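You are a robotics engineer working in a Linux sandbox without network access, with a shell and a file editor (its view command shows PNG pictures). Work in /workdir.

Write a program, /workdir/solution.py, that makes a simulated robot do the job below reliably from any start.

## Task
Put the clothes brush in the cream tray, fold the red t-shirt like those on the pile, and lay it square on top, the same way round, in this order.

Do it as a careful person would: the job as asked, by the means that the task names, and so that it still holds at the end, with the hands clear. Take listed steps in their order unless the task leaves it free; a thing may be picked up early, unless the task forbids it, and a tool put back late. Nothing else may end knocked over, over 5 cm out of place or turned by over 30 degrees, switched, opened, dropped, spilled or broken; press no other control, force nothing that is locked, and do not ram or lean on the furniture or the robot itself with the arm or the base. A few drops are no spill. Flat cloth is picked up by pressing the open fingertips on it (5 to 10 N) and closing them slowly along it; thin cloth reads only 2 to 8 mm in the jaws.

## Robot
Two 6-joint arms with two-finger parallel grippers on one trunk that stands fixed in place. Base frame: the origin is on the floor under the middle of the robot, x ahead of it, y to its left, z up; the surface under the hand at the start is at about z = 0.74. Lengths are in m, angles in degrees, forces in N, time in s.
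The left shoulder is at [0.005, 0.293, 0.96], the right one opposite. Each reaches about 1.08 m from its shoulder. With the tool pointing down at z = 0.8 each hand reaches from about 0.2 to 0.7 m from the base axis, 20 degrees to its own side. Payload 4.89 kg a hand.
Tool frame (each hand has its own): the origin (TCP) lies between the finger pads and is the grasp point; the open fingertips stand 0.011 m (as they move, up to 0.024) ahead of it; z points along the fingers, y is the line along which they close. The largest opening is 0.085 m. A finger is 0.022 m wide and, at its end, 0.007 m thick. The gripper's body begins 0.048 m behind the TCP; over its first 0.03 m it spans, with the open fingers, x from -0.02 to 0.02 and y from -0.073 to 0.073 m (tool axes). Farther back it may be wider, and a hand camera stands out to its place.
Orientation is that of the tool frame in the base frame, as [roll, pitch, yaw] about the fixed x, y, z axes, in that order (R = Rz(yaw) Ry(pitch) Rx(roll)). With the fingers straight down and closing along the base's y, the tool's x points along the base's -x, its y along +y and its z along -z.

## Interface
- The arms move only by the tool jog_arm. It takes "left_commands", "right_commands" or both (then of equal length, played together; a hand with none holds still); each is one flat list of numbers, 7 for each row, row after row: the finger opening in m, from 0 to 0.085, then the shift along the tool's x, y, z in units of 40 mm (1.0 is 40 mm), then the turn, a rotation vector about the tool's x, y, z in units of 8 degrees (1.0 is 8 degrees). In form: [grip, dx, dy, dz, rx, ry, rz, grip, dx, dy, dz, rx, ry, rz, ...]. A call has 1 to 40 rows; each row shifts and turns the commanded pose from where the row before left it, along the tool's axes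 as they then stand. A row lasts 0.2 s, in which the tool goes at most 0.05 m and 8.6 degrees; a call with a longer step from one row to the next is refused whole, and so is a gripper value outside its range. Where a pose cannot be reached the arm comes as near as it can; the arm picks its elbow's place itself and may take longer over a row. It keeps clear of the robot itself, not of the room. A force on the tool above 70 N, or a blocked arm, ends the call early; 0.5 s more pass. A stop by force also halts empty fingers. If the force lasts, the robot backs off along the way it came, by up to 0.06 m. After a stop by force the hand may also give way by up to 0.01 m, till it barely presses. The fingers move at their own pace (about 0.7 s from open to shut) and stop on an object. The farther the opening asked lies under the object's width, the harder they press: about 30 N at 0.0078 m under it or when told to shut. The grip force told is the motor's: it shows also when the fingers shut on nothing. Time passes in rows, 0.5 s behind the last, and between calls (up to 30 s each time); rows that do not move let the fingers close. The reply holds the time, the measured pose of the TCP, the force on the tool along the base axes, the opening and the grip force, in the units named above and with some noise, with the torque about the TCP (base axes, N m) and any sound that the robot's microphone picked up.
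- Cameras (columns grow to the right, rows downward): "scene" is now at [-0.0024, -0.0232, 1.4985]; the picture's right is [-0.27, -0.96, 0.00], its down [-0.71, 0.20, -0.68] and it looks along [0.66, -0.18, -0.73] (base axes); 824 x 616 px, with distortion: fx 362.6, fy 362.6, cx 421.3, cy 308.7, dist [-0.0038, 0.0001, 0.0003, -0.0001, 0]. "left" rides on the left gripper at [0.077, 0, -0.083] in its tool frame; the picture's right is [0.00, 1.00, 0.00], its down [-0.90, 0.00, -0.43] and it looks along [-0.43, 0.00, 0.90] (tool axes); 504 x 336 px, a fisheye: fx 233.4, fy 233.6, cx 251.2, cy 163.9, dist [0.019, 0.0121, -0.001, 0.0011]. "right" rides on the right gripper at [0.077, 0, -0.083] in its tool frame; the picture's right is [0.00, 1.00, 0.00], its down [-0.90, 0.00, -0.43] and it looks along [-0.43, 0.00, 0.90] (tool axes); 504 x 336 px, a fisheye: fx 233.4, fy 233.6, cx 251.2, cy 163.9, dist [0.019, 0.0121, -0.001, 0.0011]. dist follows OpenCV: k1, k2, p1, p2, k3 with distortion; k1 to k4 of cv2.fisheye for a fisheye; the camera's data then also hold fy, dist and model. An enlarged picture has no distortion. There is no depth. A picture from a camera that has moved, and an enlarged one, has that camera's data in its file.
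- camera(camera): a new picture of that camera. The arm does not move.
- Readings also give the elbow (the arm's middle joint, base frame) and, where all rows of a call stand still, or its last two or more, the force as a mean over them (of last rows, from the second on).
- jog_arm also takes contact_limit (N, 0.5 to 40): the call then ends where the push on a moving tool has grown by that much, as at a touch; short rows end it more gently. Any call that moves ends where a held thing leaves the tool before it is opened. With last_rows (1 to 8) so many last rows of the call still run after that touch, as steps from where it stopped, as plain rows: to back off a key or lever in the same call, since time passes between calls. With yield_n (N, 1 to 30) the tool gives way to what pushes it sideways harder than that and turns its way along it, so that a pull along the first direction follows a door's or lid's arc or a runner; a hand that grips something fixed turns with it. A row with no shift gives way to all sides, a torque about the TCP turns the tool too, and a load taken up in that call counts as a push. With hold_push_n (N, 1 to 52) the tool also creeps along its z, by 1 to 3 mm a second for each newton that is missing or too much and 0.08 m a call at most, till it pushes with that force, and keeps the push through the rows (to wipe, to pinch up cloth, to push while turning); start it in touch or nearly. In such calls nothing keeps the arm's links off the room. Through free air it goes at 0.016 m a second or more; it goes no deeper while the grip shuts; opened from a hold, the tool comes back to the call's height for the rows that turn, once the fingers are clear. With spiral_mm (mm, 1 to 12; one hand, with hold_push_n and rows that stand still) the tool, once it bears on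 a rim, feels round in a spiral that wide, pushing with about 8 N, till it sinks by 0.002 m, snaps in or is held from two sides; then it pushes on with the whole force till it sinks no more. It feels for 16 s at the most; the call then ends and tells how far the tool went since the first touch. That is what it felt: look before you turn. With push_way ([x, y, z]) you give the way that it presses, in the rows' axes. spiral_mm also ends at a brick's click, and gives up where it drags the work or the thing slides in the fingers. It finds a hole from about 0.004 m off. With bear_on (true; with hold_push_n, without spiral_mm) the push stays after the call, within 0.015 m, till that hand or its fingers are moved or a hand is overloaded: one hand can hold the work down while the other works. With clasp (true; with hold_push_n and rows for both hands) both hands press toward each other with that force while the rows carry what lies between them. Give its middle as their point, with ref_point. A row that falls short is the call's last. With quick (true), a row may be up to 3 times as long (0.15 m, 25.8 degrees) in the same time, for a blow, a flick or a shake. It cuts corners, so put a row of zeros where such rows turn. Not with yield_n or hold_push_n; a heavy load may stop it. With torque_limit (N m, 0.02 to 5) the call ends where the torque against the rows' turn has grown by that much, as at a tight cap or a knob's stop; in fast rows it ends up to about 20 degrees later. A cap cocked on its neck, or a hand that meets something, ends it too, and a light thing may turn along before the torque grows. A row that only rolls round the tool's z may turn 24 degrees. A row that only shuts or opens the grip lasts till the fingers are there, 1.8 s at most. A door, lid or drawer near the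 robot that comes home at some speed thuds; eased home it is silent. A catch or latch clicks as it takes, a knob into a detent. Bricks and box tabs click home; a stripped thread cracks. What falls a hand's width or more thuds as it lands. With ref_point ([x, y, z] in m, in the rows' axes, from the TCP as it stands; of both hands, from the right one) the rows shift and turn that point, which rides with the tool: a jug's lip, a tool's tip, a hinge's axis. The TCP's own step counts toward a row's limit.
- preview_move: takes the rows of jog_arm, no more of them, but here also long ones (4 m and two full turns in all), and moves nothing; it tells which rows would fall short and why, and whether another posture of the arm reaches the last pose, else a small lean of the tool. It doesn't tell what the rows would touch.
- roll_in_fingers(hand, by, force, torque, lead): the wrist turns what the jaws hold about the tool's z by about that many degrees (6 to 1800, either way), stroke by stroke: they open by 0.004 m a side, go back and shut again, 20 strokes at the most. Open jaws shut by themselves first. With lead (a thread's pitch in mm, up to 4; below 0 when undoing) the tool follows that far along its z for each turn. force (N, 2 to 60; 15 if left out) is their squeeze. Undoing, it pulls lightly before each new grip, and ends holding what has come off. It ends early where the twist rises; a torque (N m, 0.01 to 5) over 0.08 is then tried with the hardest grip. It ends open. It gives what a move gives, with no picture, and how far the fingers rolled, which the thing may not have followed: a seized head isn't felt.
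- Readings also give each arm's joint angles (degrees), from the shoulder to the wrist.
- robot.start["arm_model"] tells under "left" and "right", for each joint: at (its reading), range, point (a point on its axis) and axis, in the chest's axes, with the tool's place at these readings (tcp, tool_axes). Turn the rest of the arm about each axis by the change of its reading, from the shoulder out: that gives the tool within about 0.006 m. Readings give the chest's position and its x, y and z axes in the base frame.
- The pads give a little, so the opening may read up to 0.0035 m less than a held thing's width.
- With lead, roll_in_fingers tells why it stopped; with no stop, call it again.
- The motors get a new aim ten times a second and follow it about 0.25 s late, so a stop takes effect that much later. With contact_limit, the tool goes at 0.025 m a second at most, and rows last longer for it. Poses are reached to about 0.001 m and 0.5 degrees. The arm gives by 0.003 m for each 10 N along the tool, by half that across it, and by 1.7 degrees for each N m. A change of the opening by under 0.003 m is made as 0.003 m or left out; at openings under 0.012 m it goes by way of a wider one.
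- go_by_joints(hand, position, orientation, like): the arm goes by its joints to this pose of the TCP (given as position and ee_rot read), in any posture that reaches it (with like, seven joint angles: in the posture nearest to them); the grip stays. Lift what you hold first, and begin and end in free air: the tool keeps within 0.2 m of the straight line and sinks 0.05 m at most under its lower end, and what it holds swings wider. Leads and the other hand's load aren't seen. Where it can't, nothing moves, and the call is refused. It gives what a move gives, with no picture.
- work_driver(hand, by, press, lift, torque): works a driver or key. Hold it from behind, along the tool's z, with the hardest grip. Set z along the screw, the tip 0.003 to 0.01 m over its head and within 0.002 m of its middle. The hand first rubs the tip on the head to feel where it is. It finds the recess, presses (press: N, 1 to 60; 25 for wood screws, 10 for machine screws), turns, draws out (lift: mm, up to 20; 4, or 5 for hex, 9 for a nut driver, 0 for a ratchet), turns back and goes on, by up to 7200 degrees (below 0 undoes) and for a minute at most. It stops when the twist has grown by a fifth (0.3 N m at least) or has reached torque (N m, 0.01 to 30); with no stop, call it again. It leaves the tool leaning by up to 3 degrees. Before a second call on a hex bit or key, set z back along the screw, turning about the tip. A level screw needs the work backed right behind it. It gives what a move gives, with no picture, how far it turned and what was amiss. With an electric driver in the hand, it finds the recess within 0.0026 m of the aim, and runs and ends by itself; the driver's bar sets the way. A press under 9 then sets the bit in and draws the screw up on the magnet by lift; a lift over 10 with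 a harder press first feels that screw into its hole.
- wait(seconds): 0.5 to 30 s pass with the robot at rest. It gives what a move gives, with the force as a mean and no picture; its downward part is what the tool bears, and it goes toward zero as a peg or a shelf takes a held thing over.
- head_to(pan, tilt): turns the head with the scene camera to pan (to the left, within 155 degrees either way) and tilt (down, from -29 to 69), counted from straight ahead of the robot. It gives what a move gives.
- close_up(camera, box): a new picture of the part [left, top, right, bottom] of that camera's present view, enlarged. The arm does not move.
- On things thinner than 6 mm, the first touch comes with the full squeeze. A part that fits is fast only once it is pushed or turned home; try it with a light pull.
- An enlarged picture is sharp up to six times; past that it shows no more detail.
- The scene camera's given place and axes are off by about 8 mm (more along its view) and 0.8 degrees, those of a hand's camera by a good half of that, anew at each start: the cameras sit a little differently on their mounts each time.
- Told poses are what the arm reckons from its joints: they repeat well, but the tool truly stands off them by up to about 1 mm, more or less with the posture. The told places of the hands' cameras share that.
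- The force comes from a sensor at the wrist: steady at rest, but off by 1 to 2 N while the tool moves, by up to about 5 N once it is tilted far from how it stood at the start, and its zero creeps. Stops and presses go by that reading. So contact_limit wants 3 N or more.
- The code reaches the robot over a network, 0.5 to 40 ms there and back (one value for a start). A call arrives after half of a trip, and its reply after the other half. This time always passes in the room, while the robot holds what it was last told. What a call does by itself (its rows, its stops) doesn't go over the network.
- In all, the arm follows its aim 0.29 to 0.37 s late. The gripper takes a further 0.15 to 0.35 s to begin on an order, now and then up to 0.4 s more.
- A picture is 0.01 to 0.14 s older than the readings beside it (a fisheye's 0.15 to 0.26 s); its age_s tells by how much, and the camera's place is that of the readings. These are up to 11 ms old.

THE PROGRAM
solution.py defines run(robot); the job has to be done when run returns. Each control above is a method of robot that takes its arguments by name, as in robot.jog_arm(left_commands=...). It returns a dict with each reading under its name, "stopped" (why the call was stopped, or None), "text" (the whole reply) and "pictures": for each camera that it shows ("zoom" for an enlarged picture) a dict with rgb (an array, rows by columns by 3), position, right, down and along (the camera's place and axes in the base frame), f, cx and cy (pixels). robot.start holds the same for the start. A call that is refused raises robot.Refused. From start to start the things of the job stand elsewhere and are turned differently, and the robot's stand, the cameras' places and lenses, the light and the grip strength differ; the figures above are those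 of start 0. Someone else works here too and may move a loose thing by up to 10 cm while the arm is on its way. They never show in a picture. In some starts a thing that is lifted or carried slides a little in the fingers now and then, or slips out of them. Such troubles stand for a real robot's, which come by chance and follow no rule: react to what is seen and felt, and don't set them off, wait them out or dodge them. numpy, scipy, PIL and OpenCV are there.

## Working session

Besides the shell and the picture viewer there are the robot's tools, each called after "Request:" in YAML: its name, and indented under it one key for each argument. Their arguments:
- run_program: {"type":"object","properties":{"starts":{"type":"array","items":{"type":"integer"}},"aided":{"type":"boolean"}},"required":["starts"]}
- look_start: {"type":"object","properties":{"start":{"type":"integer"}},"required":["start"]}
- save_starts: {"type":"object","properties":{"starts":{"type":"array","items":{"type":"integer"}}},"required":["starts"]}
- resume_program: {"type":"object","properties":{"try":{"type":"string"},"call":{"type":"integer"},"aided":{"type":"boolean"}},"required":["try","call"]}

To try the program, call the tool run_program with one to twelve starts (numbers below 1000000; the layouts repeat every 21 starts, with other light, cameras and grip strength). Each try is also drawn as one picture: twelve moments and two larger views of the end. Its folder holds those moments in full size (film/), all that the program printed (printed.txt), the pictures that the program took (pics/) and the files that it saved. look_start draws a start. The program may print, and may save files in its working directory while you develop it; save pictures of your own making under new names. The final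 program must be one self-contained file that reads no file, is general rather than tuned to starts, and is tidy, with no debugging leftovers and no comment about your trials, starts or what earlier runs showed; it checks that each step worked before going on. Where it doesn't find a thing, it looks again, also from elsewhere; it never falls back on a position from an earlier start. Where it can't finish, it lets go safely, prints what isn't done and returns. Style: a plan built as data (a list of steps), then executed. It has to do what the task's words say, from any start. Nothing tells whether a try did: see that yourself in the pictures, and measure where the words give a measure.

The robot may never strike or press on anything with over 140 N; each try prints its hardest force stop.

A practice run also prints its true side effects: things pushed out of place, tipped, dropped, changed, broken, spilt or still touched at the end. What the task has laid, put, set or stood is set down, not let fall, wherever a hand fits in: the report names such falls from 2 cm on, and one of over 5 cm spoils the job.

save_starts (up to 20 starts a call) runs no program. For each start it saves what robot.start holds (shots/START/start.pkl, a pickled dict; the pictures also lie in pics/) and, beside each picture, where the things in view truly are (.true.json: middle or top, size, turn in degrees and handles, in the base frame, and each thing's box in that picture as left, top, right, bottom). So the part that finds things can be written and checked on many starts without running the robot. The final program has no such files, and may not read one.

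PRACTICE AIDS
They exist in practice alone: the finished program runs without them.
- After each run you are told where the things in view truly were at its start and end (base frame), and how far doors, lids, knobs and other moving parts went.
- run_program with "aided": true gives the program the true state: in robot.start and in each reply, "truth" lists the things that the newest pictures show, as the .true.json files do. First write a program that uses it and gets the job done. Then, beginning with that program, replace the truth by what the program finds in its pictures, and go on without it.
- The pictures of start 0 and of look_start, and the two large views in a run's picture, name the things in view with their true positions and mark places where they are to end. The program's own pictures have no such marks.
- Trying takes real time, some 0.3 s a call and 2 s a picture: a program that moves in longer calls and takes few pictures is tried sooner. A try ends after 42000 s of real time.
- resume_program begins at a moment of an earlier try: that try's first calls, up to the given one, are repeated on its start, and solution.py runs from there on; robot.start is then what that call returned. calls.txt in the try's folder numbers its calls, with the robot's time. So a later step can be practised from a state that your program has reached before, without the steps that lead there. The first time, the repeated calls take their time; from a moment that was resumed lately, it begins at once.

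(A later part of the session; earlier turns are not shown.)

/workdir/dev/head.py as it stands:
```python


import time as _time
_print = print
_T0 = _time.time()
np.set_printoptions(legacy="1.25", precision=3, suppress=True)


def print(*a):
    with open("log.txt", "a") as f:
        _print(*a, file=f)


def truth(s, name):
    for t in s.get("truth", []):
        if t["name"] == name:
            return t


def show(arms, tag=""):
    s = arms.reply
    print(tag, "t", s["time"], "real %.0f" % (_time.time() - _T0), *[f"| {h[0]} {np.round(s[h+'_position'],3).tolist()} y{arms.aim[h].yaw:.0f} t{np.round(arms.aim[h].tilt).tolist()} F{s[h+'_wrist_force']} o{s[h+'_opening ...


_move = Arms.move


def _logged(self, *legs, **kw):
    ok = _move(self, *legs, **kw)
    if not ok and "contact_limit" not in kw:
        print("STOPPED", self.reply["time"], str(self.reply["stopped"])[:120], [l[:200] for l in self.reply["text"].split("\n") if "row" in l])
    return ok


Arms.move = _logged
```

```bash
cd /workdir && ls && wc -l src/* dev/*.py && cat dev/mk2.sh && cat dev/e15.py
```

```text
__pycache__
data
dev
pics
runs
shots
solution.py
src
start0
   329 src/s0_base.py
    51 src/s1_cloth.py
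   176 src/s2_camera.py
    94 src/s3_find.py
   215 src/s5_job.py
    26 dev/e1.py
    73 dev/e10.py
    74 dev/e11.py
    19 dev/e12.py
    45 dev/e13.py
    61 dev/e14.py
    28 dev/e15.py
    23 dev/e2.py
    33 dev/e3.py
    55 dev/e4.py
    32 dev/e5.py
    66 dev/e6.py
    23 dev/e7.py
    46 dev/e8.py
    25 dev/e9.py
    45 dev/fake.py
    52 dev/fake2.py
    35 dev/head.py
    30 dev/layouts.py
   226 dev/lib0.py
   151 dev/lib1.py
   100 dev/lib2.py
   118 dev/lib3.py
   154 dev/lib4.py
    91 dev/lib5.py
    11 dev/mont.py
    25 dev/tools.py
  2532 total
#!/bin/bash
# usage: dev/mk2.sh driver.py  -> solution.py = src/s0 + dev head + rest of src + driver
cd /workdir; cat src/s0_base.py dev/head.py src/s[1-9]_*.py "$@" > solution.py; python3 -m py_compile solution.py


def compare(job, robot):
    T = {}
    for t in robot.start.get("truth", []) + robot.camera(camera="scene").get("truth", []):
        if t["name"] != "folded red t-shirt" or t["centre"][2] > 0.76:
            T[t["name"]] = t
    for f, n in ((job.tray, "cream tray"), (job.pile, "folded red t-shirt")):
        if n in T:
            print("ERR", n, Frame(np.array(T[n]["centre"][:2]), T[n]["yaw"] + 90).local(f.origin), "%.1f" % wrap(f.yaw - T[n]["yaw"] - 90, 180), T[n]["centre"], T[n]["yaw"])
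    if "clothes brush" in T:
        print("ERR brush in tray", job.tray.local(T["clothes brush"]["centre"]), T["clothes brush"]["centre"][2], "%.1f" % wrap(job.tray.yaw - T["clothes brush"]["yaw"] - 90, 180))


def run(robot):
    job = Job(robot)
    look_round(job)
    t = job.table
    print("table", t.yaw, "d %.3f v0 %.3f" % (t.origin @ t.ahead - 0.4, t.origin @ t.left + 0.75))
    show(job.arms, "looked")
    stow_brush(job)
    show(job.arms, "stowed")
    compare(job, robot)
    slide_pile(job, -0.08)
    compare(job, robot)
    slide_pile(job, 0.0)
    compare(job, robot)
    show(job.arms, "slid")
```

```bash
cd /workdir && cat src/s0_base.py
```

```text
"""Put the clothes brush in the tray, fold the red t-shirt and lay it square on the pile.

Lengths are in metres and angles in degrees; places are in the robot's base frame.
"""
from functools import cached_property
from typing import NamedTuple

import cv2
import numpy as np
from scipy import ndimage
from scipy.optimize import least_squares
from scipy.spatial.transform import Rotation

HANDS = ("left", "right")
OTHER = {"left": "right", "right": "left"}
SIDE = {"left": 1.0, "right": -1.0}
ARM_BASE = {h: np.array([0.06, 0.42 * SIDE[h], 0.96]) for h in HANDS}
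TABLE_Z = 0.74
UP = np.array([0.0, 0.0, 1.0])

# Sizes: length, width, height.
TABLE = (0.8, 1.5)
TRAY = (0.19, 0.10, 0.022)
BRUSH = (0.13, 0.042, 0.03)
PILE = (0.372, 0.286, 0.039)


class Setback(Exception):
    """A step did not work out; the message says what was seen or felt."""


# ---------------------------------------------------------------- plane geometry

def unit(angle):
    a = np.radians(angle)
    return np.stack([np.cos(a), np.sin(a)], -1)


def angle_of(v):
    v = np.asarray(v)
    return np.degrees(np.arctan2(v[..., 1], v[..., 0]))


def wrap(angle, period=360.0):
    return (angle + period / 2) % period - period / 2


def norm(v):
    return np.linalg.norm(v, axis=-1)


def above(xy, height):
    """The points at this height over the table."""
    xy = np.asarray(xy, float)[..., :2]
    return np.concatenate([xy, (TABLE_Z + height + 0 * xy[..., 0])[..., None]], -1)


class Frame(NamedTuple):
    """A place and a heading on the table; its own coordinates are (ahead, left)."""
    origin: np.ndarray
    yaw: float

    @property
    def ahead(self):
        return unit(self.yaw)

    @property
    def left(self):
        return unit(self.yaw + 90)

    def world(self, local):
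        return self.origin + np.asarray(local, float) @ np.stack([self.ahead, self.left])

    def local(self, points):
        return (np.asarray(points, float)[..., :2] - self.origin) @ np.stack([self.ahead, self.left], 1)

    def at(self, ahead, left, height=0.0):
        return above(self.world([ahead, left]), height)

    def moved(self, ahead, left, turn=0.0):
        return Frame(self.world([ahead, left]), self.yaw + turn)

    def box(self, size, margin=0.0):
        return self.world((np.asarray(size[:2]) / 2 + margin) * [[1, 1], [1, -1], [-1, -1], [-1, 1]])

    def beyond(self, points, size):
        """How far the points lie outside a box of this size; below zero inside it."""
        excess = abs(self.local(points)) - np.asarray(size[:2]) / 2
        return norm(np.maximum(excess, 0)) + np.minimum(excess.max(-1), 0)


# ---------------------------------------------------------------- the arms

class Pose(NamedTuple):
    """A hand's aim. What is None stays as it is.

    yaw is the heading of the slit between the fingers, tilt the level vector
    (in degrees) by which the fingertips lean out of the vertical.
    """
    pos: np.ndarray = None
    yaw: float = None
    tilt: np.ndarray = None
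    grip: float = None

    def after(self, before):
        return Pose(*(b if a is None else np.asarray(a, float) for a, b in zip(self, before)))

    def towards(self, goal, share):
        return Pose(*(a + share * (b - a) for a, b in zip(self[:3], goal[:3])), goal.grip)

    def shifted(self, by):
        return self._replace(pos=self.pos + by)

    def raised_to(self, height):
        return self.shifted(max(TABLE_Z + height - self.pos[2], 0.002) * UP)

    @property
    def rotation(self):
        return tool_rotation(self.yaw, self.tilt)

    @property
    def along(self):
        return self.rotation.apply(UP)


UPRIGHT = np.zeros(2)
LINKS = [(0.062, 7), (0.066, 3), (0.048, 9), (0.048, 4), (0.048, 3), (0.045, 5), (0.027, 4), (0.018, 3), (0.022, 2)]
BALL_RADII = np.concatenate([np.full(count, radius) for radius, count in LINKS])
FINGER_BALLS = slice(-9, -2)
TILTS = np.array([(a, b) for a in range(-80, 81, 8) for b in range(-80, 81, 8) if np.hypot(a, b) <= 80], float)


def tool_rotation(yaw, tilt):
    tilt = np.radians(tilt)
    lean = np.stack([tilt[..., 1], -tilt[..., 0], 0 * tilt[..., 0]], -1)
    turn = np.radians(yaw)[..., None] * UP
    return Rotation.from_rotvec(lean) * Rotation.from_rotvec(turn) * Rotation.from_rotvec([0, np.pi, 0])


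def finger_reach(opening):
    """How far the fingertips stand ahead of the TCP."""
    return float(np.interp(opening, [0, 0.015, 0.03, 0.045, 0.06, 0.085], [0.0236, 0.0239, 0.0234, 0.0213, 0.0185, 0.0106]))


def bearing(hand, point):
    return angle_of(np.asarray(point)[..., :2] - ARM_BASE[hand][:2])


def arm_posture(hand, pos, yaw, tilt):
    """For each yaw and tilt: a cost of the strain on the joints, and the middles of balls that cover the arm."""
    x, y, z = np.moveaxis(tool_rotation(yaw, tilt).as_matrix(), 2, 0)
    base = ARM_BASE[hand] + 0 * z
    wrist3 = pos - 0.242 * z
    radius = np.maximum(norm((wrist3 - base)[:, :2]), 0.14)
    heading = bearing(hand, wrist3) + SIDE[hand] * np.degrees(np.arcsin(0.134 / radius))
    out = np.pad(unit(heading), ((0, 0), (0, 1)))
    aside = SIDE[hand] * np.cross(UP, out)
    link = SIDE[hand] * np.cross(z, aside)
    bend = norm(link)
    link /= np.maximum(bend, 1e-6)[:, None]
    wrist2 = wrist3 - 0.1 * link
    wrist1 = wrist2 + 0.134 * aside
    span = norm(wrist1 - base)
    lift = np.arctan2((wrist1 - base)[:, 2], ((wrist1 - base) * out).sum(1))
    lift += np.arccos(np.clip((span ** 2 + 0.425 ** 2 - 0.392 ** 2) / (2 * 0.425 * span), -1, 1))
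    elbow = base + 0.425 * (np.cos(lift)[:, None] * out + np.sin(lift)[:, None] * UP)
    roll = np.degrees(np.arccos(np.clip(-(x * link).sum(1), -1, 1)))
    excess = [(span - 0.76, 600), (span - 0.805, 5e4), (0.33 - span, 600), (0.22 - span, 5e4), (0.25 - radius, 5e3),
              (0.5 - bend, 2e3), (roll - 160, 50), (abs(yaw - heading) - 160, 50)]
    strain = sum(weight * np.maximum(e, 0) for e, weight in excess)
    ends = [(base - 0.138 * aside, elbow - 0.138 * aside), (elbow - 0.15 * aside, elbow + 0.01 * aside), (elbow, wrist1),
            (wrist1 + 0.01 * aside, wrist2), (wrist2 - 0.025 * link, wrist3), (wrist3 - 0.025 * z, pos - 0.09 * z),
            (pos - 0.06 * z - 0.04 * y, pos - 0.06 * z + 0.04 * y), (pos - 0.03 * z, pos + 0.008 * z),
            (pos - 0.095 * z + 0.04 * x, pos - 0.092 * z + 0.082 * x)]
    balls = np.concatenate([np.linspace(a, b, count, axis=1) for (a, b), (_, count) in zip(ends, LINKS)], 1)
    return strain, balls


def balls_at(hand, pose):
    return arm_posture(hand, pose.pos, np.array([pose.yaw]), np.array([pose.tilt]))[1][0]


def arm_gaps(postures, other):
    """The clearance between each of many postures of one arm and one posture of the other."""
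    squared = (postures ** 2).sum(2)[..., None] + (other ** 2).sum(1) - 2 * postures @ other.T
    return (np.sqrt(np.maximum(squared, 0)) - BALL_RADII[:, None] - BALL_RADII).min((1, 2))


class Options(NamedTuple):
    """Poses that a hand could take, and what each of them costs."""
    pos: np.ndarray
    yaw: np.ndarray
    tilt: np.ndarray
    cost: np.ndarray


def options_near(pose):
    turns = np.repeat([0.0, -15, 15, -35, 35, -60, 60], len(TILTS))
    leans = np.tile(TILTS, (7, 1))
    return Options(pose.pos + np.zeros((len(turns), 3)), pose.yaw + turns, pose.tilt + leans, abs(turns) + 0.7 * norm(leans))


class Arms:
    """Moves both hands along straight legs; the tools lean as far as reach and clearance ask."""

    def __init__(self, robot):
        self.robot = robot
        self.reply = robot.start
        self.walls = []
        self.aim = {}
        for hand in HANDS:
            shut = self.reply[hand + "_grasp_force"] > 5
            self.aim[hand] = self.measured(hand, 0.0 if shut else float(np.clip(self.opening(hand), 0, 0.085)))

    def opening(self, hand):
        return self.reply[hand + "_opening"]

    def force(self, hand):
        return np.array(self.reply[hand + "_wrist_force"], float)

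    def measured(self, hand, grip=None):
        pos = np.array(self.reply[hand + "_position"], float)
        rotation = Rotation.from_euler("xyz", self.reply[hand + "_ee_rot"], degrees=True)
        z = rotation.apply(UP)
        tilt = np.degrees(np.arctan2(norm(z[:2]), -z[2])) * unit(angle_of(z))
        twist = (tool_rotation(0.0, tilt).inv() * rotation).as_rotvec(degrees=True)[2]
        return Pose(pos, bearing(hand, pos) + wrap(-twist - bearing(hand, pos)), tilt, grip)

    def room_cost(self, balls):
        """Grows as an arm comes near the table top or a wall."""
        floor = balls[..., 2] - BALL_RADII - TABLE_Z
        floor[:, FINGER_BALLS] = 1.0
        cost = 4e3 * np.maximum(0.012 - floor.min(1), 0)
        for point, inward in self.walls:
            cost += 4e3 * np.maximum(0.03 - ((balls[..., :2] - point) @ inward - BALL_RADII).min(1), 0)
        return cost

    def choose(self, options, poses):
        """The cheapest of each hand's options; a hand without options stands at its pose."""
        balls = {h: balls_at(h, poses[h]) for h in HANDS if h not in options}
        short, best = {}, {}
        for hand, o in options.items():
            strain, postures = arm_posture(hand, o.pos, o.yaw, o.tilt)
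            cost = o.cost + strain + self.room_cost(postures)
            order = np.argsort(cost)[:500]
            short[hand] = (order, cost[order], postures[order])
            best[hand], balls[hand] = order[0], postures[order[0]]
        if arm_gaps(balls["left"][None], balls["right"])[0] < 0.035:
            for weight in (300, 1000, 5000):
                for hand, (order, cost, postures) in short.items():
                    k = np.argmin(cost + weight * np.maximum(0.035 - arm_gaps(postures, balls[OTHER[hand]]), 0))
                    best[hand], balls[hand] = order[k], postures[k]
        return {h: Pose(o.pos[best[h]], o.yaw[best[h]], o.tilt[best[h]], poses[h].grip) for h, o in options.items()}

    def is_easy(self, poses, hands, most):
        balls = {}
        for hand, pose in poses.items():
            strain, balls[hand] = arm_posture(hand, pose.pos, np.array([pose.yaw]), np.array([pose.tilt]))
            if hand in hands and (strain + self.room_cost(balls[hand]))[0] > most:
                return False
        return arm_gaps(balls["left"], balls["right"][0])[0] > 0.025

    def eased(self, poses, hands, most):
        if self.is_easy(poses, hands, most):
            return poses
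        return {**poses, **self.choose({h: options_near(poses[h]) for h in hands}, poses)}

    def trace(self, legs, step):
        """The poses of both hands, row by row.

        A leg maps hands to poses. It may also give its own "step" (the way in
        one row), and "exact" if the tools are not to lean otherwise than told.
        """
        now, rows = dict(self.aim), []
        for leg in legs:
            hands = [h for h in HANDS if h in leg]
            goal = {h: leg.get(h, Pose()).after(now[h]) for h in HANDS}
            stations = [goal]
            if not leg.get("exact"):
                goal = self.eased(goal, hands, 5)
                count = int(max(max(norm(goal[h].pos - now[h].pos) / 0.07, abs(goal[h].yaw - now[h].yaw) / 25) for h in hands)) + 1
                between = ({h: now[h].towards(goal[h], k / count) for h in HANDS} for k in range(1, count))
                between = [(poses, self.eased(poses, hands, 60)) for poses in between]
                stations = [eased for poses, eased in between if eased is not poses] + [goal]
            for station in stations:
                count = max(max(norm(station[h].pos - now[h].pos) / leg.get("step", step),
                                (abs(station[h].yaw - now[h].yaw) ** 1.5 + norm(station[h].tilt - now[h].tilt) ** 1.5) ** (2 / 3) / 8.2)
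                            for h in hands)
                count = max(1, int(np.ceil(count - 1e-6)))
                rows += [{h: now[h].towards(station[h], k / count) for h in HANDS} for k in range(1, count + 1)]
                now = station
        return rows

    def commands(self, rows):
        """The rows as steps of jog_arm; one that turns a tool too far is halved."""
        now, pending, steps = self.aim, list(rows), []
        while pending:
            row = pending[0]
            turns = {h: (now[h].rotation.inv() * row[h].rotation).as_rotvec(degrees=True) for h in HANDS}
            if max(norm(t) for t in turns.values()) > 8.5:
                pending.insert(0, {h: now[h].towards(row[h], 0.5) for h in HANDS})
                continue
            shifts = {h: now[h].rotation.inv().apply(row[h].pos - now[h].pos) for h in HANDS}
            steps.append((row, {h: [float(v) for v in (row[h].grip, *shifts[h] / 0.04, *turns[h] / 8)] for h in HANDS}))
            now = pending.pop(0)
        return steps

    def move(self, *legs, step=0.049, pressing=False, **limits):
        """Go along the legs and tell whether the hands got there. A pressing hand is meant to lag behind its aim."""
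        hands = [h for h in HANDS if any(h in leg for leg in legs)]
        steps = self.commands(self.trace(legs, step))
        for first in range(0, len(steps), 40):
            part = steps[first:first + 40]
            self.reply = self.robot.jog_arm(**{h + "_commands": [v for _, c in part for v in c[h]] for h in hands}, **limits)
            self.aim = dict(part[-1][0])
            reached = {h: self.measured(h, self.aim[h].grip) for h in hands}
            cut_short = bool(self.reply["stopped"]) or "out of reach" in self.reply["text"] or any(
                norm(p.pos - self.aim[h].pos) > 0.02 or (p.rotation.inv() * self.aim[h].rotation).magnitude() > 0.07
                for h, p in reached.items())
            if cut_short or not pressing:
                self.aim.update(reached)
            if cut_short:
                return False
        return True

    def go(self, *legs, **options):
        """A move that has to get through."""
        if not self.move(*legs, **options):
            raise Setback(f"a move was cut short ({self.reply['stopped'] or 'out of reach'})")
```

```bash
cd /workdir && cat src/s1_cloth.py src/s2_camera.py dev/head.py
```

```text
# ---------------------------------------------------------------- handling cloth

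def touching(pose, xy, height, opening):
    """The pose with its fingertips, open so wide, at this place and height over the table."""
    along = pose.along
    foot = above(xy, height) + 0.009 * norm(along[..., :2])[..., None] * UP
    return pose._replace(pos=foot - finger_reach(opening) * along, grip=opening)


def pinch_options(hand, xy, pleat, firmness):
    """Poses with both fingertips level; firmness is how much the pleat's heading matters."""
    yaw, lean = (a.ravel() for a in np.meshgrid(pleat + np.arange(-360.0, 361, 10), np.arange(-40.0, 41, 10)))
    poses = touching(Pose(None, yaw, lean[:, None] * unit(yaw)), xy, 0.004, 0.0)
    cost = firmness * abs(wrap(yaw - pleat, 180)) + 0.7 * abs(lean) + 0.1 * abs(yaw - bearing(hand, xy))
    return Options(poses.pos, yaw, poses.tilt, cost)


def pinch(arms, spots, opening=0.05, thickness=0.002, firmness=1.0):
    """Press the open fingertips on the cloth and shut them slowly. spots maps hands to (place, pleat heading)."""
    poses = arms.choose({h: pinch_options(h, *spots[h], firmness) for h in spots}, arms.aim)
    height = {h: thickness - 0.002 for h in spots}

    def at(rise, gap, sway=0.0, **more):
        return dict({h: touching(poses[h], spots[h][0] + sway * unit(poses[h].yaw), height[h] + rise, gap) for h in spots}, **more)

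    arms.go(at(0.09, opening), at(0.02, opening, exact=True))
    idle = {h: arms.force(h)[2] for h in spots}
    arms.move(at(0.006, opening, exact=True), at(0, opening, exact=True), pressing=True)
    for _ in range(6):
        missing = {h: 7.0 - arms.force(h)[2] + idle[h] for h in spots}
        if max(map(abs, missing.values())) < 2.8:
            break
        for hand in spots:
            height[hand] -= np.clip(0.0003 * missing[hand], -0.004, 0.003)
        arms.move(at(0, opening, exact=True), pressing=True)
    gaps = opening * np.array([0.75, 0.5, 0.25, 0, 0, 0, 0])
    for _ in range(3):
        # A row that sways a little keeps its usual length instead of waiting for the fingers.
        if arms.move(*(at(0.0001 * k, gap, 0.0012 * (1 - k % 2), exact=True) for k, gap in enumerate(gaps)), pressing=True):
            break
        gaps = gaps[-4:]
    print("pinch", {h: (round(poses[h].yaw), round(norm(poses[h].tilt)), "z %.4f" % height[h], round(7 - missing[h], 1), arms.opening(h), arms.reply[h + "_grasp_force"]) for h in spots}, arms.reply["time"])  # DEV


def let_go(arms, hands=HANDS, opening=0.03):
    """Open a little and draw the fingers out backwards."""
    back = {h: arms.aim[h].shifted(-0.045 * arms.aim[h].along)._replace(grip=opening) for h in hands}
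    arms.move(dict({h: Pose(grip=opening) for h in hands}, exact=True), dict(back, exact=True, step=0.025),
              {h: back[h].shifted(0.05 * UP) for h in hands})


# ---------------------------------------------------------------- pictures

class Picture:
    """A picture with its camera, whose told place is put right by a small turn and shift (mount)."""

    def __init__(self, data, mount=np.zeros(6), arm_balls=()):
        self.data = data
        self.arm_balls = arm_balls
        told = np.stack([data["right"], data["down"], data["along"]], 1)
        self.axes = told @ Rotation.from_rotvec(mount[:3]).as_matrix()
        self.position = np.asarray(data["position"]) + told @ mount[3:]
        self.shape = data["rgb"].shape[:2]

    def pixels(self, points):
        d = self.data
        x, y, z = np.moveaxis((np.asarray(points, float) - self.position) @ self.axes, -1, 0)
        a, b = x / np.maximum(z, 1e-3), y / np.maximum(z, 1e-3)
        if d.get("model") == "fisheye":
            off_axis = np.hypot(x, y) + 1e-12
            angle = np.arctan2(off_axis, z)
            scale = angle * np.polyval([*d["dist"][::-1], 1], angle ** 2) / off_axis
            a, b = x * scale, y * scale
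        elif d.get("dist") is not None:
            k1, k2, p1, p2, k3 = d["dist"]
            a, b = np.clip(a, -20, 20), np.clip(b, -20, 20)
            r2 = np.minimum(a * a + b * b, 3)
            radial = np.polyval([k3, k2, k1, 1], r2)
            a, b = a * radial + 2 * p1 * a * b + p2 * (r2 + 2 * a * a), b * radial + p1 * (r2 + 2 * b * b) + 2 * p2 * a * b
        return np.clip(np.stack([d["cx"] + d["f"] * a, d["cy"] + d.get("fy", d["f"]) * b], -1), -3e4, 3e4)

    def sample(self, image, points):
        """The values of an image of this picture's size at a grid of points."""
        pixels = self.pixels(points).astype(np.float32)
        return cv2.remap(image.astype(np.float32), pixels[..., 0], pixels[..., 1], cv2.INTER_LINEAR)

    def cover(self, solids):
        """The pixels taken up by convex solids, each given by points."""
        mask = np.zeros(self.shape, np.uint8)
        for points in solids:
            if ((points - self.position) @ self.axes[:, 2]).max() > 0.02:
                cv2.fillConvexPoly(mask, cv2.convexHull(self.pixels(points).astype(np.int32)), 1)
        return mask > 0

    @cached_property
    def channels(self):
        """The logarithms of red, green and blue."""
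        return np.moveaxis(np.log(cv2.GaussianBlur(self.data["rgb"].astype(np.float32), (0, 0), 0.8) + 4), 2, 0)

    @cached_property
    def hidden(self):
        """The pixels that the arms may take up."""
        rims = []
        for balls in self.arm_balls:
            for middle, radius in zip(balls, BALL_RADII + 0.012):
                across = np.linalg.svd((middle - self.position)[None])[2][1:]
                rims.append(middle + radius * unit(np.arange(0, 360, 30)) @ across)
        return self.cover(rims)

    @cached_property
    def red(self):
        r, g, b = self.channels
        return (r - g - 1.2 * np.maximum(g - b, 0) > 0.4) & (r > np.log(22))


def block(frame, size, margin=0.0):
    """The corners of a box that stands on the table."""
    corners = frame.box(size, margin)
    return np.vstack([above(corners, 0.0), above(corners, size[2])])


def share_hidden(eye, points, postures, balls=slice(None)):
    """For each posture of an arm, the share of the points that it hides from the eye."""
    lengths = norm(points - eye)
    middles = postures[:, balls] - eye
    along = middles @ ((points - eye) / lengths[:, None]).T
    nearest = np.clip(along, 0, lengths)
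    squared = (middles ** 2).sum(2)[..., None] - 2 * nearest * along + nearest ** 2
    return (squared < (BALL_RADII[balls, None] + 0.02) ** 2).any(1).mean(1)


class Eyes:
    """The scene camera on the head, and the cameras on the hands."""

    def __init__(self, robot, arms):
        self.robot, self.arms = robot, arms
        self.mount = np.zeros(6)
        self.wide = self.look()

    def develop(self, data):
        return Picture(data, self.mount, [balls_at(h, self.arms.aim[h]) for h in HANDS])

    def look(self):
        self.wide = self.develop(self.robot.camera(camera="scene")["pictures"]["scene"])
        return self.wide

    def from_hand(self, hand):
        return Picture(self.robot.camera(camera=hand)["pictures"][hand])

    def turn_to(self, point):
        way = point - self.wide.position * UP
        self.robot.head_to(pan=float(angle_of(way)), tilt=float(min(np.degrees(np.arctan2(-way[2], norm(way[:2]))), 65)))
        return self.look()

    def close_up(self, points):
        """An enlarged picture that holds all the points; the head turns if it has to."""
        size = np.array(self.wide.shape[::-1])
        pixels = self.wide.pixels(points)
        if (pixels < 0).any() or (pixels > size).any():
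            pixels = self.turn_to(np.mean(points, 0)).pixels(points)
        box = np.clip([pixels.min(0), pixels.max(0)], 0, size)
        return self.develop(self.robot.close_up(camera="scene", box=[int(v) for v in box.ravel()])["pictures"]["zoom"])

    def clear_view(self, corners, hands=HANDS):
        """Take these hands out of the way, then give a close-up of the space between the corners."""
        corners = np.asarray(corners)
        points = np.unique((2 * corners[:, None] + corners).reshape(-1, 3) / 3, axis=0)
        turn, radius, height = (a.ravel() for a in np.meshgrid(np.arange(-20.0, 111, 10), np.arange(0.36, 0.85, 0.08), [0.28, 0.4]))
        arms, options = self.arms, {}
        for hand in hands:
            now = arms.aim[hand]
            if now.pos[2] > TABLE_Z + 0.2 and share_hidden(self.wide.position, points, balls_at(hand, now)[None])[0] == 0:
                continue
            yaw, tilt = SIDE[hand] * turn, np.zeros((len(turn), 2))
            pos = above(ARM_BASE[hand][:2] + radius[:, None] * unit(yaw), height)
            cost = 600 * share_hidden(self.wide.position, points, arm_posture(hand, pos, yaw, tilt)[1]) + 20 * norm(pos - now.pos)
            options[hand] = Options(pos, yaw, tilt, cost)
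        if options:
            arms.move({h: arms.aim[h].raised_to(0.2) for h in options}, arms.choose(options, arms.aim))
        return self.close_up(corners)


class Patch:
    """A square grid of places on the table."""

    def __init__(self, middle, half, cell):
        self.corner, self.cell = np.asarray(middle[:2]) - half, cell
        ticks = np.arange(0, 2 * half, cell)
        self.xy = self.corner + np.stack(np.meshgrid(ticks, ticks, indexing="ij"), -1)

    def read(self, values, xy):
        index = np.moveaxis((np.asarray(xy) - self.corner) / self.cell, -1, 0)
        return ndimage.map_coordinates(values, index, order=1, mode="nearest")


def largest_blob(mask):
    labels, count = ndimage.label(mask)
    return labels == 1 + np.argmax(np.bincount(labels.ravel())[1:]) if count else mask > 0


class Silhouette:
    """The largest red shape round a place, seen from above as if it lay at this height."""

    def __init__(self, picture, middle, blind=False, height=0.005, half=0.6, table=None):
        self.patch = Patch(middle, half, 0.0025)
        mask = picture.sample(picture.red & ~np.asarray(blind), above(self.patch.xy, height)) > 0.5
        if table is not None:
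            mask &= table.moved(-0.1, 0).beyond(self.patch.xy, (TABLE[0] + 0.2, TABLE[1])) < 0
        self.mask = ndimage.binary_fill_holes(largest_blob(ndimage.binary_opening(mask, np.ones((2, 2)))))
        self.points = self.patch.xy[self.mask]
        self.area = len(self.points) * self.patch.cell ** 2

    @cached_property
    def depths(self):
        inside, outside = (cv2.distanceTransform(m.astype(np.uint8), cv2.DIST_L2, 5) for m in (self.mask, ~self.mask))
        return ndimage.gaussian_filter((inside - outside).astype(float), 1.0) * self.patch.cell

    def depth(self, xy):
        """How far the places lie inside the outline; below zero outside it."""
        return self.patch.read(self.depths, xy)

    def extent(self, start, way, most=0.7):
        """How far the shape reaches from each start along the way."""
        lengths = np.arange(0, most, 0.001)
        return ((self.depth(np.asarray(start)[..., None, :] + lengths[:, None] * way) > 0) * lengths).max(-1)


import time as _time
_print = print
_T0 = _time.time()
np.set_printoptions(legacy="1.25", precision=3, suppress=True)


def print(*a):
    with open("log.txt", "a") as f:
        _print(*a, file=f)


def truth(s, name):
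    for t in s.get("truth", []):
        if t["name"] == name:
            return t


def show(arms, tag=""):
    s = arms.reply
    print(tag, "t", s["time"], "real %.0f" % (_time.time() - _T0), *[f"| {h[0]} {np.round(s[h+'_position'],3).tolist()} y{arms.aim[h].yaw:.0f} t{np.round(arms.aim[h].tilt).tolist()} F{s[h+'_wrist_force']} o{s[h+'_opening']} g{s[h+'_grasp_force']}" for h in HANDS])


_move = Arms.move


def _logged(self, *legs, **kw):
    ok = _move(self, *legs, **kw)
    if not ok and "contact_limit" not in kw:
        print("STOPPED", self.reply["time"], str(self.reply["stopped"])[:120], [l[:200] for l in self.reply["text"].split("\n") if "row" in l])
    return ok


Arms.move = _logged
```

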